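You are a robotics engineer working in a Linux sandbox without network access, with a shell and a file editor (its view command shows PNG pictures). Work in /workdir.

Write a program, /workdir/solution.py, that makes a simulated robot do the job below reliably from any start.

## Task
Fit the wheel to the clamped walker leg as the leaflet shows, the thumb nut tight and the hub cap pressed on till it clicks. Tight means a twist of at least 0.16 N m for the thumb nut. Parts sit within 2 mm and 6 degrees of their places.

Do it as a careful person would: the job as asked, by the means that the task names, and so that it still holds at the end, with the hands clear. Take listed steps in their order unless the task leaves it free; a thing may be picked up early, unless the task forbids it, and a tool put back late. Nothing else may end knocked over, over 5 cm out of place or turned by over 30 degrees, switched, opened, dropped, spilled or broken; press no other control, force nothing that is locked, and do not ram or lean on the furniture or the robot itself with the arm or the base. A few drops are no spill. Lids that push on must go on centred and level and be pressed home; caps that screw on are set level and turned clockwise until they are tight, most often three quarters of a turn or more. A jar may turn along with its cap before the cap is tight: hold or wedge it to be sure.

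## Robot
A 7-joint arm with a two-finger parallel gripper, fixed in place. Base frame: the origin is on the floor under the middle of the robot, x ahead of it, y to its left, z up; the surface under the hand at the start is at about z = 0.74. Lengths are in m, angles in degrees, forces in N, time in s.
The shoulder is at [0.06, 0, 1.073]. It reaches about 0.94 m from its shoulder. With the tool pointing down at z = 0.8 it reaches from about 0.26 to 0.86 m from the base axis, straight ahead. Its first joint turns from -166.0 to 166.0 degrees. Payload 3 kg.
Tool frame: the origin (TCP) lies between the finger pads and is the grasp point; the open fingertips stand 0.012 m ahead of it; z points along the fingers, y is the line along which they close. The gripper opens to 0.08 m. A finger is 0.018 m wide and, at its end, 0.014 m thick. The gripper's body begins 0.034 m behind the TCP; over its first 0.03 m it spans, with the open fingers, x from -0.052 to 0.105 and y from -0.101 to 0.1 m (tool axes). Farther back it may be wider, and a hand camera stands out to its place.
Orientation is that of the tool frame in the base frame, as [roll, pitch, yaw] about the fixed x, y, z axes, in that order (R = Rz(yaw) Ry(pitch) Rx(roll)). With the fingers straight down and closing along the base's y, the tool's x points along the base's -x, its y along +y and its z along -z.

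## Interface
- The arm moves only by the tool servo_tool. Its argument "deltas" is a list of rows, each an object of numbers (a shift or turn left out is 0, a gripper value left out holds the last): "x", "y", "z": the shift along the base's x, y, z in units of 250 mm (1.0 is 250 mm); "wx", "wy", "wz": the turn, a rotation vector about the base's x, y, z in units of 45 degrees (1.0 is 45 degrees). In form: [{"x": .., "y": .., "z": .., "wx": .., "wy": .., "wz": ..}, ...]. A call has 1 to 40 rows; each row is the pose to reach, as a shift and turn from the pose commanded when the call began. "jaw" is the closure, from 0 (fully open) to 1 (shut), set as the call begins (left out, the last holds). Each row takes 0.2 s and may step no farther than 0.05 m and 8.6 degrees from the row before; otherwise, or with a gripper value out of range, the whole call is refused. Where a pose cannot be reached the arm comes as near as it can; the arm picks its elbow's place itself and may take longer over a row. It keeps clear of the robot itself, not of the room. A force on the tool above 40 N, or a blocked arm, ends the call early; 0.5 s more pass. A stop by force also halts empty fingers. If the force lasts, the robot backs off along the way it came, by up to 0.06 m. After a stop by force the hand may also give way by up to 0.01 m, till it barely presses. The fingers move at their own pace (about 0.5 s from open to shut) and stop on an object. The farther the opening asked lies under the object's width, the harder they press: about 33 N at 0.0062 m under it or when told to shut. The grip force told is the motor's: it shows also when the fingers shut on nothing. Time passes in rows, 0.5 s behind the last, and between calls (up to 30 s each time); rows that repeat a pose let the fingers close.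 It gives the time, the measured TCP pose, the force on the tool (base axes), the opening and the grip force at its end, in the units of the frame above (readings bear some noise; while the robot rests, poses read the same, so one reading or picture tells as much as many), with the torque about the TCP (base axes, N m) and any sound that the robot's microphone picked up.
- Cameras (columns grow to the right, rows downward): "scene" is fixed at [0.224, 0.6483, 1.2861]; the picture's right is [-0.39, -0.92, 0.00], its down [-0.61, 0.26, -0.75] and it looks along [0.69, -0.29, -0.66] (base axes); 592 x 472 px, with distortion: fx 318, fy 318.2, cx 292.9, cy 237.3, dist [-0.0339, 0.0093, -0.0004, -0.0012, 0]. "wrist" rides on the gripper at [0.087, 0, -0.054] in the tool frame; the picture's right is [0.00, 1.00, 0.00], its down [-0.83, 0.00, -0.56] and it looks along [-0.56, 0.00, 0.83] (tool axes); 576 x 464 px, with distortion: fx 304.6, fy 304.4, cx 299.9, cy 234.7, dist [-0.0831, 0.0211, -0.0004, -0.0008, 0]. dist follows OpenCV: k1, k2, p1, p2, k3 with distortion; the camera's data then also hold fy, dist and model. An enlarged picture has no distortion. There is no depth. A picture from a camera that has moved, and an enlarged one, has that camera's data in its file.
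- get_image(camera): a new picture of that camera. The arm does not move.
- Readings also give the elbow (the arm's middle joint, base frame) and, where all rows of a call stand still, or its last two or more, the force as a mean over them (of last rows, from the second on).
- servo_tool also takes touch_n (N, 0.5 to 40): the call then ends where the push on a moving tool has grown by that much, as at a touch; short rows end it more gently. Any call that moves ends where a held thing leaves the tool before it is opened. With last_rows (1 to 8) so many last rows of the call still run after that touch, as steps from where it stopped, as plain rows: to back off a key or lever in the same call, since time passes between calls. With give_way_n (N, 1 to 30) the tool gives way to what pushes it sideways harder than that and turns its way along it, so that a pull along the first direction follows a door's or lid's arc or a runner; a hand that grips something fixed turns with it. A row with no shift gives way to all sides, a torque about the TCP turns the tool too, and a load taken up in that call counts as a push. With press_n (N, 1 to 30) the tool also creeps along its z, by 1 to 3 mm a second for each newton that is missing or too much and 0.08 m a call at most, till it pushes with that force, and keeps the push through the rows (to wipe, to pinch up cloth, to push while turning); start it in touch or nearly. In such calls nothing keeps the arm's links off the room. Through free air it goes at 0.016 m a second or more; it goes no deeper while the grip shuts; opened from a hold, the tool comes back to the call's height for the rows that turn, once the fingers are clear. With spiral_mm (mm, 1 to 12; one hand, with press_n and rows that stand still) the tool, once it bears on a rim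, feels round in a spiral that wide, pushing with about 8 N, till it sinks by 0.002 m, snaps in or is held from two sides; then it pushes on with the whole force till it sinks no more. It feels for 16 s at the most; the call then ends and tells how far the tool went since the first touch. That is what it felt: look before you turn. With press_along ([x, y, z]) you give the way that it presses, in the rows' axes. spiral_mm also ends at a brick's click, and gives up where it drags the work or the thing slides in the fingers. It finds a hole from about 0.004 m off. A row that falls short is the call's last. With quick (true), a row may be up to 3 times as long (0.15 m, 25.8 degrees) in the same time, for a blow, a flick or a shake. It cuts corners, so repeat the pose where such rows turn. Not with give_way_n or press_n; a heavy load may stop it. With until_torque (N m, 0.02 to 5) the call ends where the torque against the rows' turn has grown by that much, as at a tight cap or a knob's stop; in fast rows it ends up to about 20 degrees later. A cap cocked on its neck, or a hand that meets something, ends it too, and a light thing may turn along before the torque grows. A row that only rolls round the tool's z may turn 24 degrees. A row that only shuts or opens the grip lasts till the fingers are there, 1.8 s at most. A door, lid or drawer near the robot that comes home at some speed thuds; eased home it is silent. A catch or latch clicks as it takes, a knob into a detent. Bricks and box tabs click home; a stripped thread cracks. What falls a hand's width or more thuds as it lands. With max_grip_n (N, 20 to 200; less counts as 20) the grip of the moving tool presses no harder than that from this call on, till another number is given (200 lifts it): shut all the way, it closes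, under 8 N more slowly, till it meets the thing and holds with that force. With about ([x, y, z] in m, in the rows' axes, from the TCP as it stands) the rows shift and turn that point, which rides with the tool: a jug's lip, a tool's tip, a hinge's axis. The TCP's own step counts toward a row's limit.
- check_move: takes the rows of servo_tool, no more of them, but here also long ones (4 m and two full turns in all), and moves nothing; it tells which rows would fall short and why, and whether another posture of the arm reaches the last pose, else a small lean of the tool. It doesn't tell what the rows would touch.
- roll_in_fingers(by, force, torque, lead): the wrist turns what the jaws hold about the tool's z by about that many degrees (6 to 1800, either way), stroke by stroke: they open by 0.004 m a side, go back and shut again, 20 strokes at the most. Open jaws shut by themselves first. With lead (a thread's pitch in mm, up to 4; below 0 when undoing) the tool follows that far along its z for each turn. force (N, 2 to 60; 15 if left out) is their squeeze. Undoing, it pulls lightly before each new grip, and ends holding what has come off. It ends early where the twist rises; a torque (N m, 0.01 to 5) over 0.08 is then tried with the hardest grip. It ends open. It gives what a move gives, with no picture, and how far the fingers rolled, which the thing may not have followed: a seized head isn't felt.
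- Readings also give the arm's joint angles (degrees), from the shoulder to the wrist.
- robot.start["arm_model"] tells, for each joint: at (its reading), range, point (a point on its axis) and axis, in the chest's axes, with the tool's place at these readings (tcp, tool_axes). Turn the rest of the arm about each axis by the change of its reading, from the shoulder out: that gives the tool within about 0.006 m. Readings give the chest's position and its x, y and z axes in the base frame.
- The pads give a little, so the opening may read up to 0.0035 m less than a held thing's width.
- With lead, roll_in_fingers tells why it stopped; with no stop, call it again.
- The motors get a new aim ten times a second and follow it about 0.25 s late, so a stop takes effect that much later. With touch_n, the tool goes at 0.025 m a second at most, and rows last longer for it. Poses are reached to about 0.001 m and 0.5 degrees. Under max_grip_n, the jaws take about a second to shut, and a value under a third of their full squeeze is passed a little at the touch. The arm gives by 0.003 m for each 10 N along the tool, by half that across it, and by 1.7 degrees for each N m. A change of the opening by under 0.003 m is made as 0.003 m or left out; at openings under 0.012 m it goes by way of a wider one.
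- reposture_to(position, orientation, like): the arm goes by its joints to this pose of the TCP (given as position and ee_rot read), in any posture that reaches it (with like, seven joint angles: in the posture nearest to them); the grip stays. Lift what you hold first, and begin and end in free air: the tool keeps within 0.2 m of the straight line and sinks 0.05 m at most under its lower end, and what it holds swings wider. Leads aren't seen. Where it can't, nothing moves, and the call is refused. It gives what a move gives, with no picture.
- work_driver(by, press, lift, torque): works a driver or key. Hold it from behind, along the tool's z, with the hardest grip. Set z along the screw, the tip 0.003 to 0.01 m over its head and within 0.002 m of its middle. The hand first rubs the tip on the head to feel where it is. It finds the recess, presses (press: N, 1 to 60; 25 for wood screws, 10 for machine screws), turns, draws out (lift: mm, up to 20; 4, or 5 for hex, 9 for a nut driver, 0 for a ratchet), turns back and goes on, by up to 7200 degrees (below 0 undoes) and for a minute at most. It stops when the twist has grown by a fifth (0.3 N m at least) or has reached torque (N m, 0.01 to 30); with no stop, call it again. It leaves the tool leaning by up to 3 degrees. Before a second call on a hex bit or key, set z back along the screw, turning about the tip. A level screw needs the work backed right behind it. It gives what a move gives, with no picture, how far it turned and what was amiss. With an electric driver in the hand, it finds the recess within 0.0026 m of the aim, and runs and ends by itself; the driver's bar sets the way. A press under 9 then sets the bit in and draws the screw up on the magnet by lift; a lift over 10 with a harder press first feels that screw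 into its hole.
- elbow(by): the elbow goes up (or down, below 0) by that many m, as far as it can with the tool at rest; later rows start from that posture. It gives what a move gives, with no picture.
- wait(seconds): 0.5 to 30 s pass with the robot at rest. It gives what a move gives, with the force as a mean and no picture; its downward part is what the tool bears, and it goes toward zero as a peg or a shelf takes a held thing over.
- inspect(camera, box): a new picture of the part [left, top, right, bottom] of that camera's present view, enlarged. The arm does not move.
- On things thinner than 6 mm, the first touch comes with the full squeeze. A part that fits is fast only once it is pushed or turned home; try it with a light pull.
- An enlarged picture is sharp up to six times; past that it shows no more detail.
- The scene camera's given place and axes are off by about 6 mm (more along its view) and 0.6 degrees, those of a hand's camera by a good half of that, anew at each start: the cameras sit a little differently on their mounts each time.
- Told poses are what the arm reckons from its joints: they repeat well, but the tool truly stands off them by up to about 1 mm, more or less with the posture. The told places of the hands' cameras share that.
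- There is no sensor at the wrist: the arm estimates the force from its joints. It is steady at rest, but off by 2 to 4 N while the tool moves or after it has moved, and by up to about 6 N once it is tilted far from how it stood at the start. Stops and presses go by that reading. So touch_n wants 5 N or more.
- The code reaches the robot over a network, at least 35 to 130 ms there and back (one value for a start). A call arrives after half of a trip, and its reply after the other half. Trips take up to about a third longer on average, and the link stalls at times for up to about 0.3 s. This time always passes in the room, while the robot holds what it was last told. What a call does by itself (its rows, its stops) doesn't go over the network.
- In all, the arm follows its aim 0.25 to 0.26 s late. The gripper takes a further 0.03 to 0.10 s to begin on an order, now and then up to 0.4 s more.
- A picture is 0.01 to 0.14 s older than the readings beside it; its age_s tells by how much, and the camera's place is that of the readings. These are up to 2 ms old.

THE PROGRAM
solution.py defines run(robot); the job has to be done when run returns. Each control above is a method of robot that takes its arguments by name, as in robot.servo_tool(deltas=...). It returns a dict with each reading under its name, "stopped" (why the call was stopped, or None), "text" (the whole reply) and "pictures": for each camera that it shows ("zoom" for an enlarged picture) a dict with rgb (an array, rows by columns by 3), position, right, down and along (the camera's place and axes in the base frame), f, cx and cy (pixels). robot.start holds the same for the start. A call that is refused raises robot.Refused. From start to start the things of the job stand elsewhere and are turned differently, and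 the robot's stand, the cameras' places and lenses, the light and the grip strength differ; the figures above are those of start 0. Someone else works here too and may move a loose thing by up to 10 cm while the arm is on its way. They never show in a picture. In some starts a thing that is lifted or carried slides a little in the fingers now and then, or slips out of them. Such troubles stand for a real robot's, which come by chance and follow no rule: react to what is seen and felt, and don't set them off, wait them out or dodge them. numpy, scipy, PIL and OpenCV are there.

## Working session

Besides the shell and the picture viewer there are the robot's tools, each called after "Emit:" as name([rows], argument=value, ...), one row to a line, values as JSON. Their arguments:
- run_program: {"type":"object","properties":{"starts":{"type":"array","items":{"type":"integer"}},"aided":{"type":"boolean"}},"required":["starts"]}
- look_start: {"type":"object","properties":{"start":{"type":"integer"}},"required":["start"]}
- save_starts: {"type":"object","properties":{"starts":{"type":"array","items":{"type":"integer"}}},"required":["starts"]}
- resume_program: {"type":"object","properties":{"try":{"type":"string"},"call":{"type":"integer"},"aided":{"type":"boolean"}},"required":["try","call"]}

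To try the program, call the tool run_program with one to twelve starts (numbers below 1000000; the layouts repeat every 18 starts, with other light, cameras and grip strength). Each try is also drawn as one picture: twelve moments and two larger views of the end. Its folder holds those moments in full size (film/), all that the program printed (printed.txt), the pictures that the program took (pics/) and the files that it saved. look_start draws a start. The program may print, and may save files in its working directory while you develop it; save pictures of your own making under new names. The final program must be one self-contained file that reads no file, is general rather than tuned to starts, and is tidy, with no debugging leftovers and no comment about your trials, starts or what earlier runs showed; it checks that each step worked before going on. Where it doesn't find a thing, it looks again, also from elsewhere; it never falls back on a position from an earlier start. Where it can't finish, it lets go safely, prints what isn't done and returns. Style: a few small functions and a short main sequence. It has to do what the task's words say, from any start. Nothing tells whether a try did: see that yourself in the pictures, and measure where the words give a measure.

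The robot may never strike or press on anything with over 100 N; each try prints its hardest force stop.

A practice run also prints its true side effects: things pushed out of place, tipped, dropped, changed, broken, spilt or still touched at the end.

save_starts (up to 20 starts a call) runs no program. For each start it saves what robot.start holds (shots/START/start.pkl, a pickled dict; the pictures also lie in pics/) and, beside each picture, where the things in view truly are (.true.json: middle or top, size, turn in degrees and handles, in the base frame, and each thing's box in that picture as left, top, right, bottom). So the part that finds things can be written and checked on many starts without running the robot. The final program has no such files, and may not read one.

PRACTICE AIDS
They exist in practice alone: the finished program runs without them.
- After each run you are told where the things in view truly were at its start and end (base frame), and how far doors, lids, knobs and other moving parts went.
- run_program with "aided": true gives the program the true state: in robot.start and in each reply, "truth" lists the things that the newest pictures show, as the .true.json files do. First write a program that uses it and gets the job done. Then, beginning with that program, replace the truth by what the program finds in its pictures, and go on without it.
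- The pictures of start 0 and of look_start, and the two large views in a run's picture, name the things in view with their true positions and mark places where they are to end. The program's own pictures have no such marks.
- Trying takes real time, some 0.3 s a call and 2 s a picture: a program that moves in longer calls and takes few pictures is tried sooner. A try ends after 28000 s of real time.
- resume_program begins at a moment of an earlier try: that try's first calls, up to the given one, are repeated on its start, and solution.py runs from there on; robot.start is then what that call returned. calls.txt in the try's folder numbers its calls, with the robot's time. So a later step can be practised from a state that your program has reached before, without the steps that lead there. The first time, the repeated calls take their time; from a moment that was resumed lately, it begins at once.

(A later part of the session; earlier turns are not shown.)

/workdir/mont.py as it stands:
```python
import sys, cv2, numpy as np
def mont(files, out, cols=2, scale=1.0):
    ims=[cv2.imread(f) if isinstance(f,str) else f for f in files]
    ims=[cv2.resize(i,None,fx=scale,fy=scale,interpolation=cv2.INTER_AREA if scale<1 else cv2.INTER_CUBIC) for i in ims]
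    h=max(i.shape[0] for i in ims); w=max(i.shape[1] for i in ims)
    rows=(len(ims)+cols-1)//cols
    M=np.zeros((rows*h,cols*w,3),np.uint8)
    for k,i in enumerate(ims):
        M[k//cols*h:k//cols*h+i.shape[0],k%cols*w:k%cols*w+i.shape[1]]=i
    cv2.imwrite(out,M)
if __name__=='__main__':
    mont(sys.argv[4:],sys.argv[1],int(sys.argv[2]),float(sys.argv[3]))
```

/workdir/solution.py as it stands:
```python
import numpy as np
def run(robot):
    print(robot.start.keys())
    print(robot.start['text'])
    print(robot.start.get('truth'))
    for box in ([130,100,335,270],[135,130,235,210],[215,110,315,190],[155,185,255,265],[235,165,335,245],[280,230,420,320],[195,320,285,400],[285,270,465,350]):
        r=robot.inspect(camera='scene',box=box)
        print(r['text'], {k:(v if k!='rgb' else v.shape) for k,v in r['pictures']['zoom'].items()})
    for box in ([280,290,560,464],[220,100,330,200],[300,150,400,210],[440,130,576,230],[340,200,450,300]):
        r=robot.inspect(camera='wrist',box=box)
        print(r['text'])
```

View /workdir/pics/m1.png

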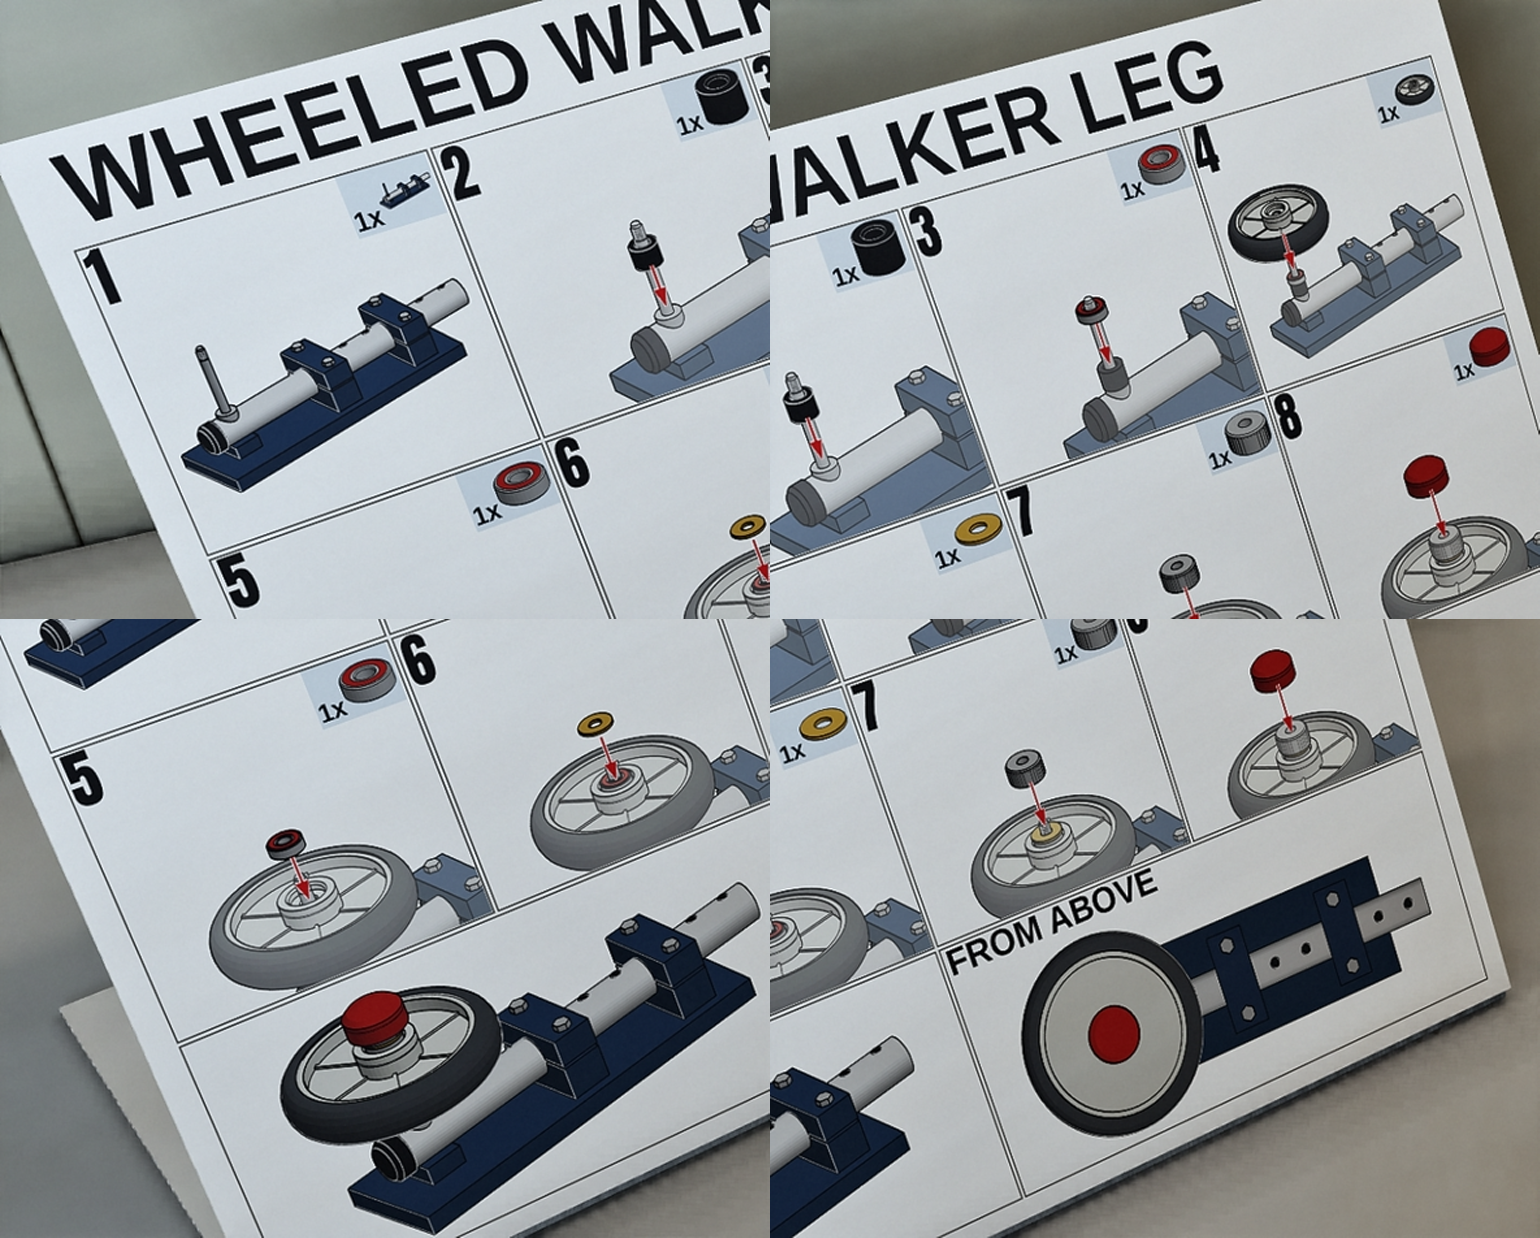

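View /workdir/pics/m2.png

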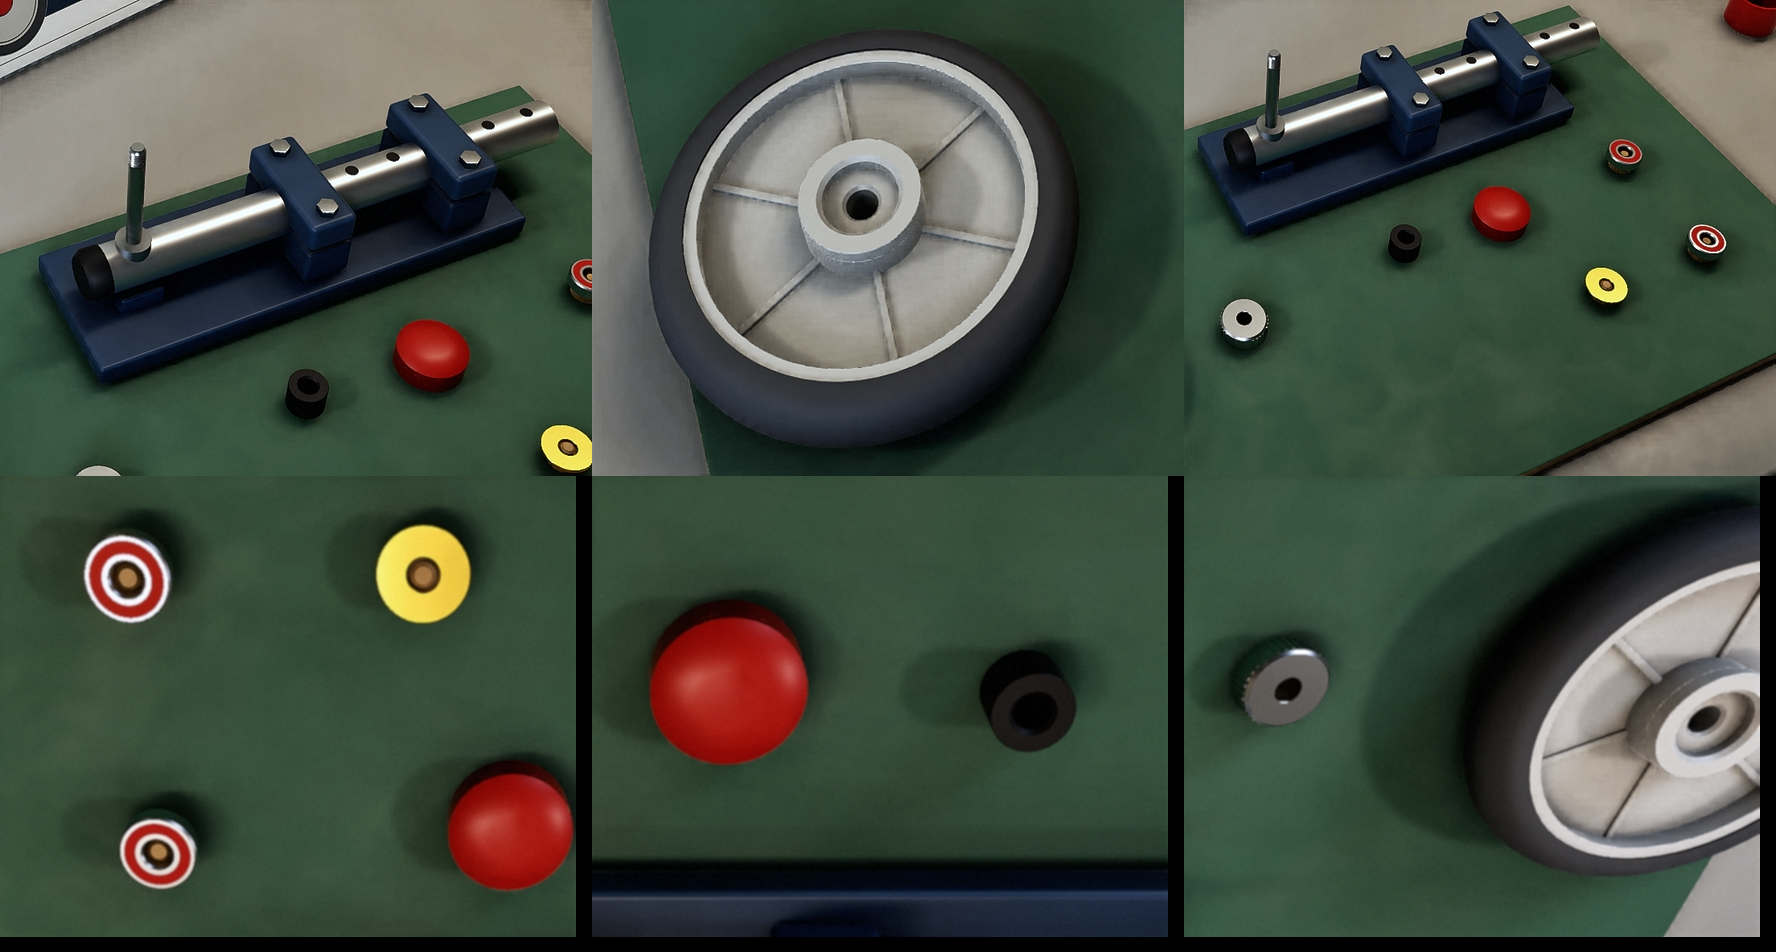

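View /workdir/pics/m3.png

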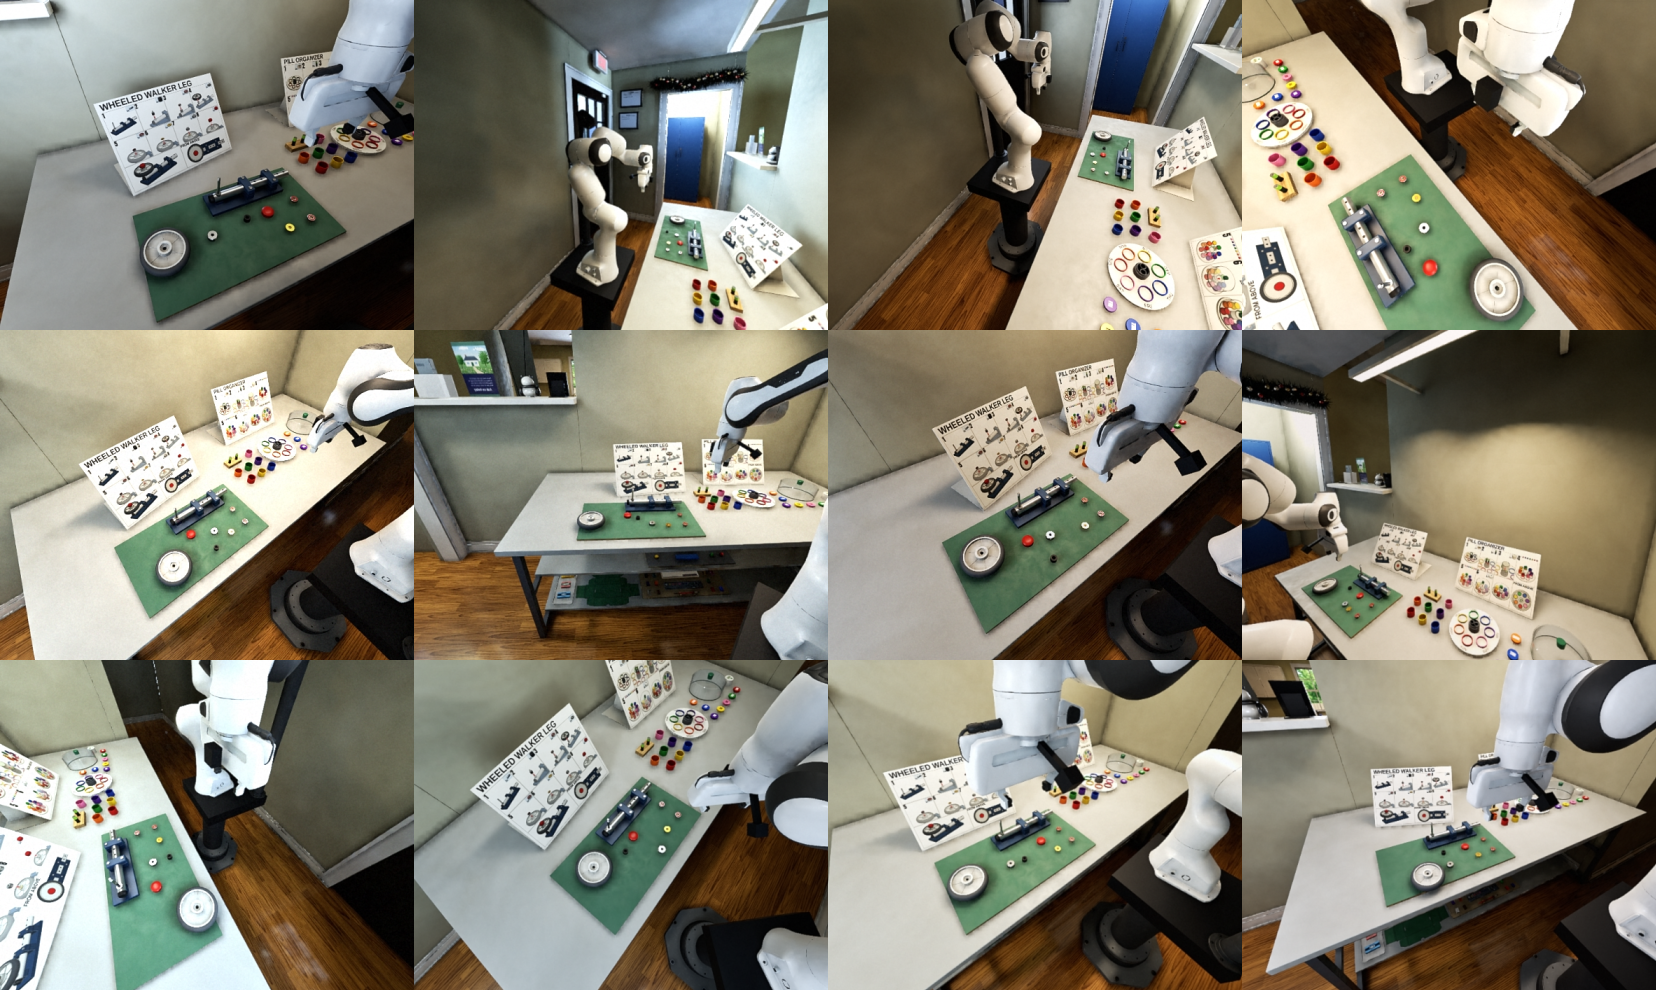

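```bash
cd /workdir; cat > lay.py <<'E'
import json,pickle,numpy as np
for s in range(18):
    st=pickle.load(open(f'shots/{s}/start.pkl','rb'))
    T={}
    for c in ('scene','wrist'):
        for t in json.load(open(f'shots/{s}/pics/000_{c}.true.json'))['things']:
            T[(t['name'],tuple(t['centre']))]=t
    print(s,st['position'],st['ee_rot'],st['joint angles'],'chest',st['chest position'], 'scene',st['pictures']['scene']['position'])
    w=st['pictures']['wrist']; print('   wrist',w['f'],w['cx'],w['cy'],w['rgb'].shape,w['position'],w['along'],w.get('dist'))
    print('   ','; '.join(f"{k[0].split()[-1]} {k[1][0]:.3f},{k[1][1]:.3f},{k[1][2]:.3f} y{t['yaw']:.0f}" for k,t in T.items() if k[0] in('spacer sleeve','wheel bearing','walker wheel','brass washer','thumb nut','hub cap','clamped walker leg','wheel kit board')))
print(st['arm_model'])
E
python3 lay.py; python3 mont.py pics/m3.png 5 0.6 shots/{0,1,2,3,4,5,6,7,8,9,10,11,12,13,14,15,16,17}/pics/000_wrist.png
```

```text
0 [0.4557, 0.2937, 1.0671] [180.0, 0.1, -179.9] [36.5, -9.1, 0.0, 129.6, 0.0, 59.4, 36.5] chest [0.0001, 0.0001, 1.073] scene [0.224  0.6483 1.2861]
   wrist 304.6 299.9 234.7 (464, 576, 3) [0.369  0.2925 1.1191] [ 0.5639  0.0023 -0.8259] [-0.0831  0.0211 -0.0004 -0.0008  0.    ]
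    sleeve 0.529,0.388,0.756 y49; bearing 0.455,0.220,0.759 y-90; wheel 0.522,0.630,0.766 y-5; bearing 0.530,0.220,0.759 y-90; washer 0.455,0.295,0.758 y-90; nut 0.518,0.502,0.755 y47; cap 0.525,0.320,0.757 y-90; leg 0.615,0.333,0.806 y-90; board 0.530,0.420,0.750 y-90
1 [0.1751, 0.3708, 1.1078] [-180.0, 0.0, -180.0] [71.8, -29.9, 0.8, 142.7, 0.5, 67.1, 72.3] chest [0.0, -0.0002, 1.073] scene [ 0.3979 -0.6446  1.4488]
   wrist 304.6 299.9 234.7 (464, 576, 3) [0.0887 0.3705 1.1586] [ 0.562   0.0022 -0.8271] [-0.0831  0.0211 -0.0004 -0.0008  0.    ]
    sleeve 0.332,0.473,0.756 y-135; bearing 0.355,0.270,0.759 y-90; wheel 0.394,0.659,0.766 y139; bearing 0.430,0.270,0.759 y-90; washer 0.355,0.345,0.758 y-90; nut 0.400,0.452,0.755 y137; cap 0.425,0.370,0.757 y-90
2 [0.0118, 0.4182, 1.0905] [-180.0, 0.0, -180.0] [57.8, -28.3, 35.0, 139.1, 17.4, 65.8, 82.1] chest [-0.0001, 0.0001, 1.0731] scene [ 0.3982 -0.6458  1.4466]
   wrist 304.6 299.9 234.7 (464, 576, 3) [-0.0749  0.4187  1.143 ] [ 5.619e-01  7.000e-04 -8.272e-01] [-0.0831  0.0211 -0.0004 -0.0008  0.    ]
    sleeve 0.440,0.470,0.756 y-131; bearing 0.405,0.220,0.759 y-90; wheel 0.411,0.609,0.766 y-162; bearing 0.480,0.220,0.759 y-90; washer 0.405,0.295,0.758 y-90; nut 0.379,0.369,0.755 y142; cap 0.441,0.392,0.757 y-162
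3 [0.1653, 0.4994, 1.0258] [180.0, 0.0, -180.0] [77.6, -3.3, 0.5, 129.6, 0.0, 53.7, 78.1] chest [0.0001, 0.0001, 1.073] scene [0.3983 0.6478 1.2852]
   wrist 304.6 299.9 234.7 (464, 576, 3) [0.0781 0.4988 1.0777] [ 5.621e-01  6.000e-04 -8.271e-01] [-0.0831  0.0211 -0.0004 -0.0008  0.    ]
    sleeve 0.450,0.546,0.756 y-179; bearing 0.355,0.370,0.759 y-90; wheel 0.329,0.746,0.766 y160; bearing 0.430,0.370,0.759 y-90; washer 0.355,0.445,0.758 y-90; nut 0.385,0.529,0.755 y-63; cap 0.427,0.617,0.757 y128; board 0.430,0.570,0.750 y-90; leg 0.515,0.482,0.806 y-90
4 [0.4242, -0.0131, 1.0328] [-180.0, -0.1, -179.9] [-1.0, -30.1, -1.0, 154.3, -0.7, 55.9, -1.6] chest [-0.0, -0.0, 1.0731] scene [0.2229 0.6479 1.4458]
   wrist 304.6 299.9 234.7 (464, 576, 3) [ 0.3369 -0.0132  1.0852] [ 5.610e-01  8.000e-04 -8.278e-01] [-0.0831  0.0211 -0.0004 -0.0008  0.    ]
    sleeve 0.439,0.433,0.756 y121; bearing 0.455,0.270,0.759 y-90; wheel 0.469,0.597,0.766 y-86; bearing 0.530,0.270,0.759 y-90; washer 0.455,0.345,0.758 y-90; nut 0.497,0.396,0.755 y-108; cap 0.542,0.477,0.757 y2
5 [0.3978, -0.2773, 1.0396] [180.0, 0.0, 179.9] [9.0, -24.4, -46.2, 141.1, -20.5, 58.0, -23.3] chest [0.0, 0.0001, 1.0732] scene [0.2235 0.4962 1.2876]
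   wrist 304.6 299.9 234.7 (464, 576, 3) [ 0.3107 -0.2779  1.0916] [ 5.619e-01 -8.000e-04 -8.272e-01] [-0.0831  0.0211 -0.0004 -0.0008  0.    ]
    sleeve 0.665,-0.137,0.756 y-133; bearing 0.477,-0.237,0.759 y-135; wheel 0.801,0.030,0.766 y-81; bearing 0.530,-0.290,0.759 y-135; washer 0.530,-0.184,0.758 y-135; nut 0.591,-0.146,0.755 y163; cap 0.714,-0.120,0.757 y129; leg 0.670,-0.270,0.806 y-135; board 0.672,-0.148,0.750 y-135
6 [0.3568, 0.3287, 1.0534] [-180.0, 0.0, -180.0] [47.7, -16.8, 0.2, 139.6, 0.1, 57.1, 47.8] chest [0.0001, 0.0001, 1.0732] scene [0.2231 0.6476 1.2861]
   wrist 304.6 299.9 234.7 (464, 576, 3) [0.2712 0.3293 1.1056] [ 5.625e-01  2.000e-04 -8.268e-01] [-0.0831  0.0211 -0.0004 -0.0008  0.    ]
    sleeve 0.380,0.449,0.756 y-17; bearing 0.405,0.220,0.759 y-90; wheel 0.505,0.608,0.766 y-136; bearing 0.480,0.220,0.759 y-90; washer 0.405,0.295,0.758 y-90; nut 0.444,0.409,0.755 y132; cap 0.470,0.476,0.757 y133; board 0.480,0.420,0.750 y-90; leg 0.565,0.332,0.806 y-90
7 [0.3746, 0.3011, 1.0607] [-180.0, 0.0, -180.0] [43.7, -18.6, 0.0, 140.2, 0.0, 58.4, 43.7] chest [-0.0002, -0.0001, 1.073] scene [ 0.0549 -0.4969  1.4493]
   wrist 304.6 299.9 234.7 (464, 576, 3) [0.2879 0.3019 1.1132] [ 5.612e-01 -7.000e-04 -8.277e-01] [-0.0831  0.0211 -0.0004 -0.0008  0.    ]
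    sleeve 0.489,0.441,0.756 y-110; bearing 0.405,0.220,0.759 y-90; wheel 0.415,0.565,0.766 y-34; bearing 0.480,0.220,0.759 y-90; washer 0.405,0.295,0.758 y-90; nut 0.411,0.342,0.755 y-177; cap 0.487,0.335,0.757 y-56; leg 0.565,0.333,0.806 y-90; board 0.480,0.420,0.750 y-90
8 [0.2089, 0.3871, 1.0776] [-180.0, 0.0, 180.0] [68.2, -23.4, 0.7, 142.0, 0.3, 61.4, 68.7] chest [0.0, -0.0, 1.073] scene [0.3984 0.6467 1.2859]
   wrist 304.6 299.9 234.7 (464, 576, 3) [0.1231 0.3874 1.1296] [ 5.614e-01 -3.000e-04 -8.275e-01] [-0.0831  0.0211 -0.0004 -0.0008  0.    ]
    sleeve 0.392,0.336,0.756 y55; bearing 0.405,0.170,0.759 y-90; wheel 0.372,0.545,0.766 y62; bearing 0.480,0.170,0.759 y-90; washer 0.405,0.245,0.758 y-90; nut 0.454,0.331,0.755 y130; cap 0.468,0.423,0.757 y66; board 0.480,0.370,0.750 y-90
9 [0.4298, 0.2248, 1.0437] [-180.0, 0.0, 180.0] [29.7, -17.9, 1.5, 142.2, 0.6, 55.8, 30.9] chest [-0.0, -0.0, 1.0731] scene [0.2224 0.4997 1.445 ]
   wrist 304.6 299.9 234.7 (464, 576, 3) [0.3423 0.2248 1.0962] [ 0.5612 -0.001  -0.8277] [-0.0831  0.0211 -0.0004 -0.0008  0.    ]
    sleeve 0.433,0.449,0.756 y-169; bearing 0.555,0.230,0.759 y-45; wheel 0.385,0.562,0.766 y-67; bearing 0.608,0.283,0.759 y-45; washer 0.502,0.283,0.758 y-45; nut 0.426,0.319,0.755 y61; cap 0.489,0.413,0.757 y-76; board 0.467,0.424,0.750 y-45; leg 0.589,0.422,0.806 y-45
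10 [0.29, 0.479, 1.1056] [179.9, 0.0, 180.0] [62.2, -4.2, 2.1, 118.3, 0.2, 65.8, 64.2] chest [0.0001, 0.0, 1.073] scene [0.0535 0.6473 1.286 ]
   wrist 304.6 299.9 234.7 (464, 576, 3) [0.2043 0.4793 1.158 ] [ 0.5617  0.0013 -0.8273] [-0.0831  0.0211 -0.0004 -0.0008  0.    ]
    sleeve 0.391,0.424,0.756 y100; bearing 0.355,0.220,0.759 y-90; wheel 0.420,0.622,0.766 y-109; bearing 0.430,0.220,0.759 y-90; washer 0.355,0.295,0.758 y-90; nut 0.402,0.475,0.755 y85; cap 0.425,0.320,0.757 y-90; board 0.430,0.420,0.750 y-90; leg 0.515,0.332,0.806 y-90
11 [0.3314, 0.3678, 1.0791] [180.0, 0.0, 180.0] [53.4, -15.9, 0.1, 134.7, 0.1, 61.1, 53.5] chest [-0.0001, -0.0, 1.0731] scene [0.0543 0.648  1.2866]
   wrist 304.6 299.9 234.7 (464, 576, 3) [0.2459 0.3674 1.1314] [ 0.5609 -0.0012 -0.8279] [-0.0831  0.0211 -0.0004 -0.0008  0.    ]
    sleeve 0.580,0.423,0.756 y142; bearing 0.505,0.220,0.759 y-90; wheel 0.483,0.528,0.766 y178; bearing 0.580,0.220,0.759 y-90; washer 0.505,0.295,0.758 y-90; nut 0.505,0.427,0.755 y54; cap 0.575,0.320,0.757 y-90; board 0.580,0.420,0.750 y-90
12 [0.248, 0.4508, 1.0113] [180.0, 0.0, -179.9] [65.7, -5.8, 1.7, 134.8, 0.2, 51.0, 67.2] chest [-0.0001, -0.0, 1.073] scene [ 0.0506 -0.6452  1.4472]
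   wrist 304.6 299.9 234.7 (464, 576, 3) [0.1617 0.4512 1.0634] [ 5.614e-01  2.000e-04 -8.276e-01] [-0.0831  0.0211 -0.0004 -0.0008  0.    ]
    sleeve 0.530,0.580,0.756 y-91; bearing 0.455,0.320,0.759 y-90; wheel 0.457,0.693,0.766 y6; bearing 0.530,0.320,0.759 y-90; washer 0.455,0.395,0.758 y-90; nut 0.472,0.456,0.755 y77; cap 0.527,0.499,0.757 y73; board 0.530,0.520,0.750 y-90; leg 0.615,0.433,0.806 y-90
13 [0.5459, 0.021, 1.1043] [180.0, -0.1, -180.0] [1.9, -11.9, 0.5, 126.9, 0.1, 65.0, 2.4] chest [0.0001, 0.0001, 1.0731] scene [0.2238 0.6463 1.4479]
   wrist 304.6 299.9 234.7 (464, 576, 3) [0.4584 0.0213 1.1567] [ 0.5622 -0.001  -0.827 ] [-0.0831  0.0211 -0.0004 -0.0008  0.    ]
    sleeve 0.731,0.102,0.756 y-27; bearing 0.477,-0.025,0.759 y-135; wheel 0.844,0.196,0.766 y-112; bearing 0.530,-0.078,0.759 y-135; washer 0.530,0.028,0.758 y-135; nut 0.674,0.109,0.755 y135; cap 0.642,0.071,0.757 y136; leg 0.670,-0.058,0.806 y-135; board 0.672,0.063,0.750 y-135
14 [0.3413, 0.4001, 1.0683] [-180.0, 0.0, -180.0] [54.5, -9.7, 0.4, 130.1, 0.1, 59.6, 54.9] chest [0.0, 0.0, 1.0731] scene [ 0.0547 -0.4966  1.4492]
   wrist 304.6 299.9 234.7 (464, 576, 3) [0.255  0.4008 1.1206] [ 0.5626  0.0011 -0.8267] [-0.0831  0.0211 -0.0004 -0.0008  0.    ]
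    sleeve 0.545,0.538,0.756 y95; bearing 0.505,0.270,0.759 y-90; wheel 0.504,0.660,0.766 y103; bearing 0.580,0.270,0.759 y-90; washer 0.505,0.345,0.758 y-90; nut 0.548,0.434,0.755 y-171; cap 0.575,0.370,0.757 y-90; board 0.580,0.470,0.750 y-90; leg 0.665,0.382,0.806 y-90
15 [0.505, -0.0772, 1.0384] [180.0, 0.0, 180.0] [-1.9, -14.3, -7.7, 139.4, -2.3, 54.8, -8.1] chest [0.0, -0.0001, 1.073] scene [ 0.0539 -0.6472  1.2871]
   wrist 304.6 299.9 234.7 (464, 576, 3) [ 0.4193 -0.0776  1.0906] [ 5.622e-01 -2.000e-04 -8.270e-01] [-0.0831  0.0211 -0.0004 -0.0008  0.    ]
    sleeve 0.530,0.406,0.756 y19; bearing 0.555,0.220,0.759 y-90; wheel 0.525,0.626,0.766 y-163; bearing 0.630,0.220,0.759 y-90; washer 0.555,0.295,0.758 y-90; nut 0.621,0.427,0.755 y-167; cap 0.629,0.488,0.757 y141
16 [0.3561, 0.1525, 1.0542] [-180.0, 0.0, -179.9] [25.9, -38.4, 1.2, 156.9, 0.9, 61.6, 26.4] chest [0.0, 0.0001, 1.0732] scene [0.054  0.6476 1.2869]
   wrist 304.6 299.9 234.7 (464, 576, 3) [0.2702 0.1525 1.1064] [ 5.619e-01 -3.000e-04 -8.273e-01] [-0.0831  0.0211 -0.0004 -0.0008  0.    ]
    sleeve 0.500,0.415,0.756 y-23; bearing 0.405,0.170,0.759 y-90; wheel 0.488,0.533,0.766 y-56; bearing 0.480,0.170,0.759 y-90; washer 0.405,0.245,0.758 y-90; nut 0.388,0.321,0.755 y29; cap 0.457,0.329,0.757 y-144; leg 0.565,0.282,0.806 y-90; board 0.480,0.370,0.750 y-90
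17 [0.1512, 0.4513, 1.0945] [-180.0, 0.0, -180.0] [77.6, -16.1, 0.9, 132.6, 0.3, 63.4, 78.3] chest [0.0001, 0.0001, 1.0729] scene [0.3982 0.6472 1.2856]
   wrist 304.6 299.9 234.7 (464, 576, 3) [0.0634 0.451  1.1467] [ 5.633e-01  5.000e-04 -8.262e-01] [-0.0831  0.0211 -0.0004 -0.0008  0.    ]
    sleeve 0.443,0.497,0.756 y7; bearing 0.405,0.270,0.759 y-90; wheel 0.386,0.632,0.766 y-19; bearing 0.480,0.270,0.759 y-90; washer 0.405,0.345,0.758 y-90; nut 0.383,0.466,0.755 y164; cap 0.465,0.444,0.757 y89
{'at': [77.6, -16.05, 0.89, 132.6, 0.29, 63.44, 78.3], 'range': [[-164.0, 164.0], [-99.0, 99.0], [-164.0, 164.0], [6.0, 174.0], [-164.0, 164.0], [-33.0, 179.0], [-209.0, 119.0]], 'point': [[0.06, 0.0, 0.0], [0.06, 0.0, 0.0], [0.0412, -0.0853, 0.3037], [0.057, -0.0076, 0.3265], [0.1335, 0.365, 0.2286], [0.1335, 0.365, 0.2286], [0.1513, 0.4511, 0.1216]], 'axis': [[0.0, 0.0, 1.0], [-0.9767, 0.2147, 0.0], [-0.0594, -0.27, 0.961], [-0.9798, 0.2001, -0.0043], [0.1809, 0.876, -0.4471], [-0.9793, 0.2023, 0.0002], [-0.0002, 0.0001, -1.0]], 'slides': [False, False, False, False, False, False, False], 'tcp': [0.1513, 0.4512, 0.0216], 'tool_axes': [[-1.0, -0.0004, 0.0002], [-0.0005, 1.0, 0.0001], [-0.0002, 0.0001, -1.0]]}
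```

View /workdir/pics/m3.png

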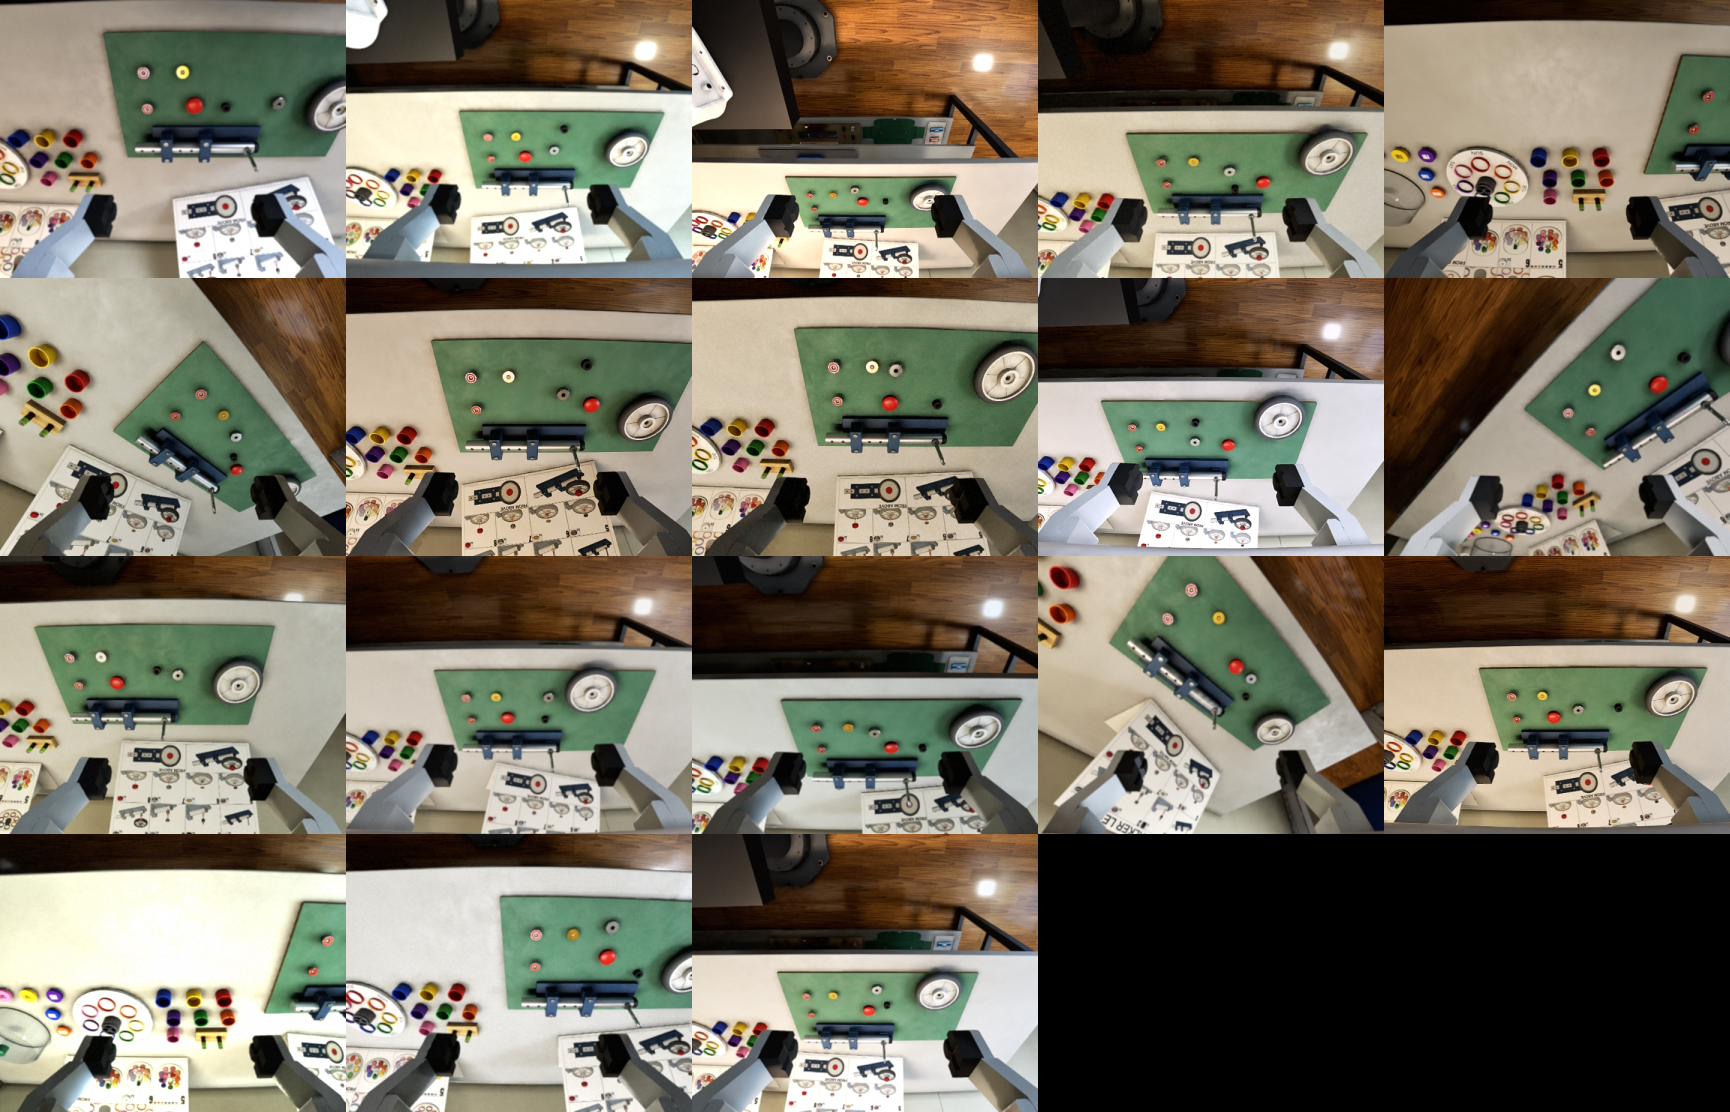

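```bash
cd /workdir; cat > base.py <<'E'
import numpy as np, cv2, pickle, time
from scipy.spatial.transform import Rotation as Rot

def down(yaw, lean=0.0):
    """yaw 0: camera on the -x side of the tool"""
    return Rot.from_euler('z', yaw, degrees=True).as_matrix() @ Rot.from_euler('y', lean, degrees=True).as_matrix() @ np.diag([-1.,1,-1])
class Arm:
    def __init__(s, robot):
        s.r=robot; s.take(robot.start); s.cp=s.p.copy(); s.cR=s.R.copy(); s.log=[]
    def take(s, r):
        s.last=r; s.p=np.array(r['position'],float); s.R=Rot.from_euler('xyz',r['ee_rot'],degrees=True).as_matrix(); return r
    def go(s,p,R=None,step=0.04,hold=0,**kw):
        R=s.cR if R is None else R
        d=np.array(p)-s.cp; w=Rot.from_matrix(R@s.cR.T).as_rotvec(degrees=True)
        n=int(max(1,np.ceil(np.linalg.norm(d)/step),np.ceil(np.linalg.norm(w)/8)))
        rows=[dict(zip(('x','y','z','wx','wy','wz'),map(float,np.r_[d/0.25,w/45]*min(k,n)/n))) for k in range(1,n+1+hold)]
        r=s.take(s.r.servo_tool(deltas=rows,**kw))
        if r['stopped']: s.cp=s.p.copy(); s.cR=s.R.copy()
        else: s.cp=np.array(p,float); s.cR=R
        print('go',np.round(p,4),'err mm',np.round((s.p-p)*1e3,2),'deg',np.round(Rot.from_matrix(s.R@R.T).as_rotvec(degrees=True),2),'F',r['ft_force'],'w',r['grip_width'],r['grasp_force'],r['stopped'],flush=True)
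        return r
    def pic(s,tag,box=None):
        r=s.r.get_image(camera='wrist') if box is None else s.r.inspect(camera='wrist',box=[int(b) for b in box])
        c=r['pictures']['wrist' if box is None else 'zoom']
        s.log.append(dict(tag=tag,p=s.p,R=s.R,cam=dict(c),q=s.last['joint angles'])); return c
    def zoom(s,tag,X,half=48):
        pc=s.p+s.R@np.array([.087,0,-.054]); A=s.R@np.array([[0,1,0],[-.827,0,-.562],[-.562,0,.827]]).T
        v=A.T@(np.array(X)-pc); x=v[:2]/v[2]; r2=x@x; u=x*(1-.0831*r2+.0211*r2*r2)*304.6+[299.9,234.7]
        return s.pic(tag,[u[0]-half,u[1]-half*.8,u[0]+half,u[1]+half*.8])
    def save(s): pickle.dump(s.log,open('log.pkl','wb'))
E
cat base.py > solution.py; cat >> solution.py <<'E'
def run(robot):
    a=Arm(robot)
    r=a.go([0.50,0.42,1.0],down(0)); print(r['text'],r.keys(), r.get('pictures',{}).keys())
    r=robot.get_image(camera='wrist'); print(r['text'],r.keys())
    things=dict(washer=[.455,.295,.759],bearing=[.455,.22,.763],sleeve=[.529,.388,.763],nut=[.518,.502,.762],cap=[.525,.32,.765],wheel=[.522,.63,.783],axle=[.615,.44,.864])
    for k,X in things.items():
        for yaw,h,dx in ((0,.06,0),(50,.03,0)):
            if k in('sleeve','cap') and yaw: h=.07
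            a.go(np.array([X[0],X[1],.92]),down(yaw))
            a.go(np.array(X)+[dx,0,h],down(yaw),hold=2)
            a.pic(k); a.zoom(k,X,48 if k not in('wheel','axle','cap') else 70)
            a.go(np.array([X[0],X[1],.92]))
    print(robot.check_move(deltas=[dict(x=(0.844-.615)/.25,y=(.196-.44)/.25,z=(.775-.92)/.25)])['text'])
    a.save()
E
```

```text
(no output)
```

Emit:
run_program(starts=[0])

```text
start 0: the program ran to its end; ended at 75 s after 73 calls; force stops 0; side effects: none; picture: runs/003_start0/film.png
truly, at the start (base frame, m): spacer sleeve middle [0.529, 0.388, 0.756], turned 49.0 degrees; wheel bearing middle [0.455, 0.22, 0.759], turned -90.0 degrees; walker wheel middle [0.522, 0.63, 0.766], turned -5.0 degrees; wheel bearing middle [0.53, 0.22, 0.759], turned -90.0 degrees; brass washer middle [0.455, 0.295, 0.758], turned -90.0 degrees; thumb nut middle [0.518, 0.502, 0.755], turned 47.0 degrees; hub cap middle [0.525, 0.32, 0.757], turned -90.0 degrees; clamped walker leg middle [0.615, 0.333, 0.806], turned -90.0 degrees; wheel kit board middle [0.53, 0.42, 0.75], turned -90.0 degrees; day cup middle [0.61, 0.026, 0.755], turned -90.0 degrees
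truly, at the end (base frame, m): spacer sleeve middle [0.529, 0.388, 0.756], turned 49.0 degrees; wheel bearing middle [0.455, 0.22, 0.759], turned -90.0 degrees; walker wheel middle [0.522, 0.63, 0.766], turned -5.0 degrees; wheel bearing middle [0.53, 0.22, 0.759], turned -90.0 degrees; brass washer middle [0.455, 0.295, 0.758], turned -90.0 degrees; thumb nut middle [0.518, 0.502, 0.755], turned 47.0 degrees; hub cap middle [0.525, 0.32, 0.757], turned -90.0 degrees; clamped walker leg middle [0.615, 0.333, 0.806], turned -90.0 degrees; wheel kit board middle [0.53, 0.42, 0.75], turned -90.0 degrees; walker wheel leaflet middle [0.896, 0.491, 0.873], turned -77.0 degrees; day cup middle [0.68, 0.047, 0.755], turned -90.0 degrees; day cup middle [0.61, 0.026, 0.755], turned -90.0 degrees
7] deg [ 0.   0.1 -0. ] F [0.9, -0.8, -2.4] w 0.08 0.0 None
go [0.518 0.502 0.92 ] err mm [-0.2 -0.3  0. ] deg [-0.17  0.27  0.2 ] F [-0.6, -0.8, -0.2] w 0.08 0.2 None
go [0.518 0.502 0.792] err mm [ 0.2 -0.3  0. ] deg [ 0.05  0.22 -0.  ] F [0.4, -0.8, -0.8] w 0.08 0.0 None
go [0.518 0.502 0.92 ] err mm [-0.3 -0.7 -0.4] deg [ 0.05  0.22 -0.  ] F [-0.2, -1.6, -1.7] w 0.08 0.1 None
go [0.525 0.32  0.92 ] err mm [ 0.2 -0.7  0.3] deg [ 0.4 -0.1 -0.4] F [0.0, 0.0, -0.5] w 0.08 0.1 None
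go [0.525 0.32  0.825] err mm [-0.2 -0.3  0.4] deg [ 0.3 -0.  -0.1] F [0.4, -1.0, 0.7] w 0.08 0.1 None
go [0.525 0.32  0.92 ] err mm [-0.2 -0.7 -0.6] deg [ 0.2 -0.  -0.1] F [-0.6, 0.0, -1.2] w 0.08 0.0 None
go [0.525 0.32  0.92 ] err mm [ 0.  -0.2 -0.5] deg [-0.01  0.14  0.1 ] F [-0.1, -1.7, -1.4] w 0.08 0.0 None
go [0.525 0.32  0.835] err mm [0.  0.  0.1] deg [-0.01  0.14 -0.1 ] F [0.6, -0.6, -1.5] w 0.08 0.1 None
go [0.525 0.32  0.92 ] err mm [-0.2 -0.7 -0.3] deg [-0.09  0.21 -0.1 ] F [0.3, -0.8, -1.8] w 0.08 0.1 None
go [0.522 0.63  0.92 ] err mm [ 0.9 -0.2  0.3] deg [ 0.1  0.1 -0.1] F [-2.0, -0.4, -1.2] w 0.08 0.1 None
go [0.522 0.63  0.843] err mm [-0.1  0.   0.2] deg [ 0.1  0.1 -0.1] F [-0.1, -1.5, -1.5] w 0.08 0.0 None
go [0.522 0.63  0.92 ] err mm [-0.3 -0.3 -0.1] deg [ 0.1  0.1 -0.1] F [0.1, -0.7, -1.7] w 0.08 0.1 None
go [0.522 0.63  0.92 ] err mm [-0.3 -0.5 -0.6] deg [-0.14 -0.01  0.1 ] F [-0.6, -2.5, -0.3] w 0.08 0.2 None
go [0.522 0.63  0.813] err mm [-0.2 -0.2 -0. ] deg [-0.14 -0.01 -0.1 ] F [0.2, -1.9, -1.4] w 0.08 0.0 None
go [0.522 0.63  0.92 ] err mm [ 0.6 -0.3 -0.1] deg [-0.14 -0.01 -0.1 ] F [0.9, -1.9, -1.9] w 0.08 0.0 None
go [0.615 0.44  0.92 ] err mm [-0.5  0.   0.3] deg [ 0.1  0.1 -0.1] F [-0.5, 0.0, -1.9] w 0.08 0.2 None
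go [0.615 0.44  0.924] err mm [-0.1 -0.1  0.1] deg [-0.1  0.1  0. ] F [-0.6, -0.1, -2.7] w 0.08 0.0 None
go [0.615 0.44  0.92 ] err mm [0.1 0.1 0.2] deg [-0.1  0.1  0. ] F [-0.9, -0.4, -0.8] w 0.08 0.0 None
go [0.615 0.44  0.92 ] err mm [ 0.1 -0.4  0.4] deg [ 0.17 -0.27  0.3 ] F [-0.5, -1.3, -0.4] w 0.08 0.0 None
go [0.615 0.44  0.894] err mm [ 0.4 -0.1 -0.6] deg [ 0.08 -0.06  0.1 ] F [-0.2, -2.5, -0.1] w 0.08 0.0 None
go [0.615 0.44  0.92 ] err mm [ 0.3 -0.2  0. ] deg [ 0.08 -0.06  0.1 ] F [0.0, -0.8, -0.7] w 0.08 0.0 None
would fall short: row 1 (row 1: the arm is stretched; short by 0.012 m and 0.0 degrees; no clear posture reaches the last pose from here; it does with the tool turned by [23.0, -19.0, 0.0] degrees about the base axes)
```

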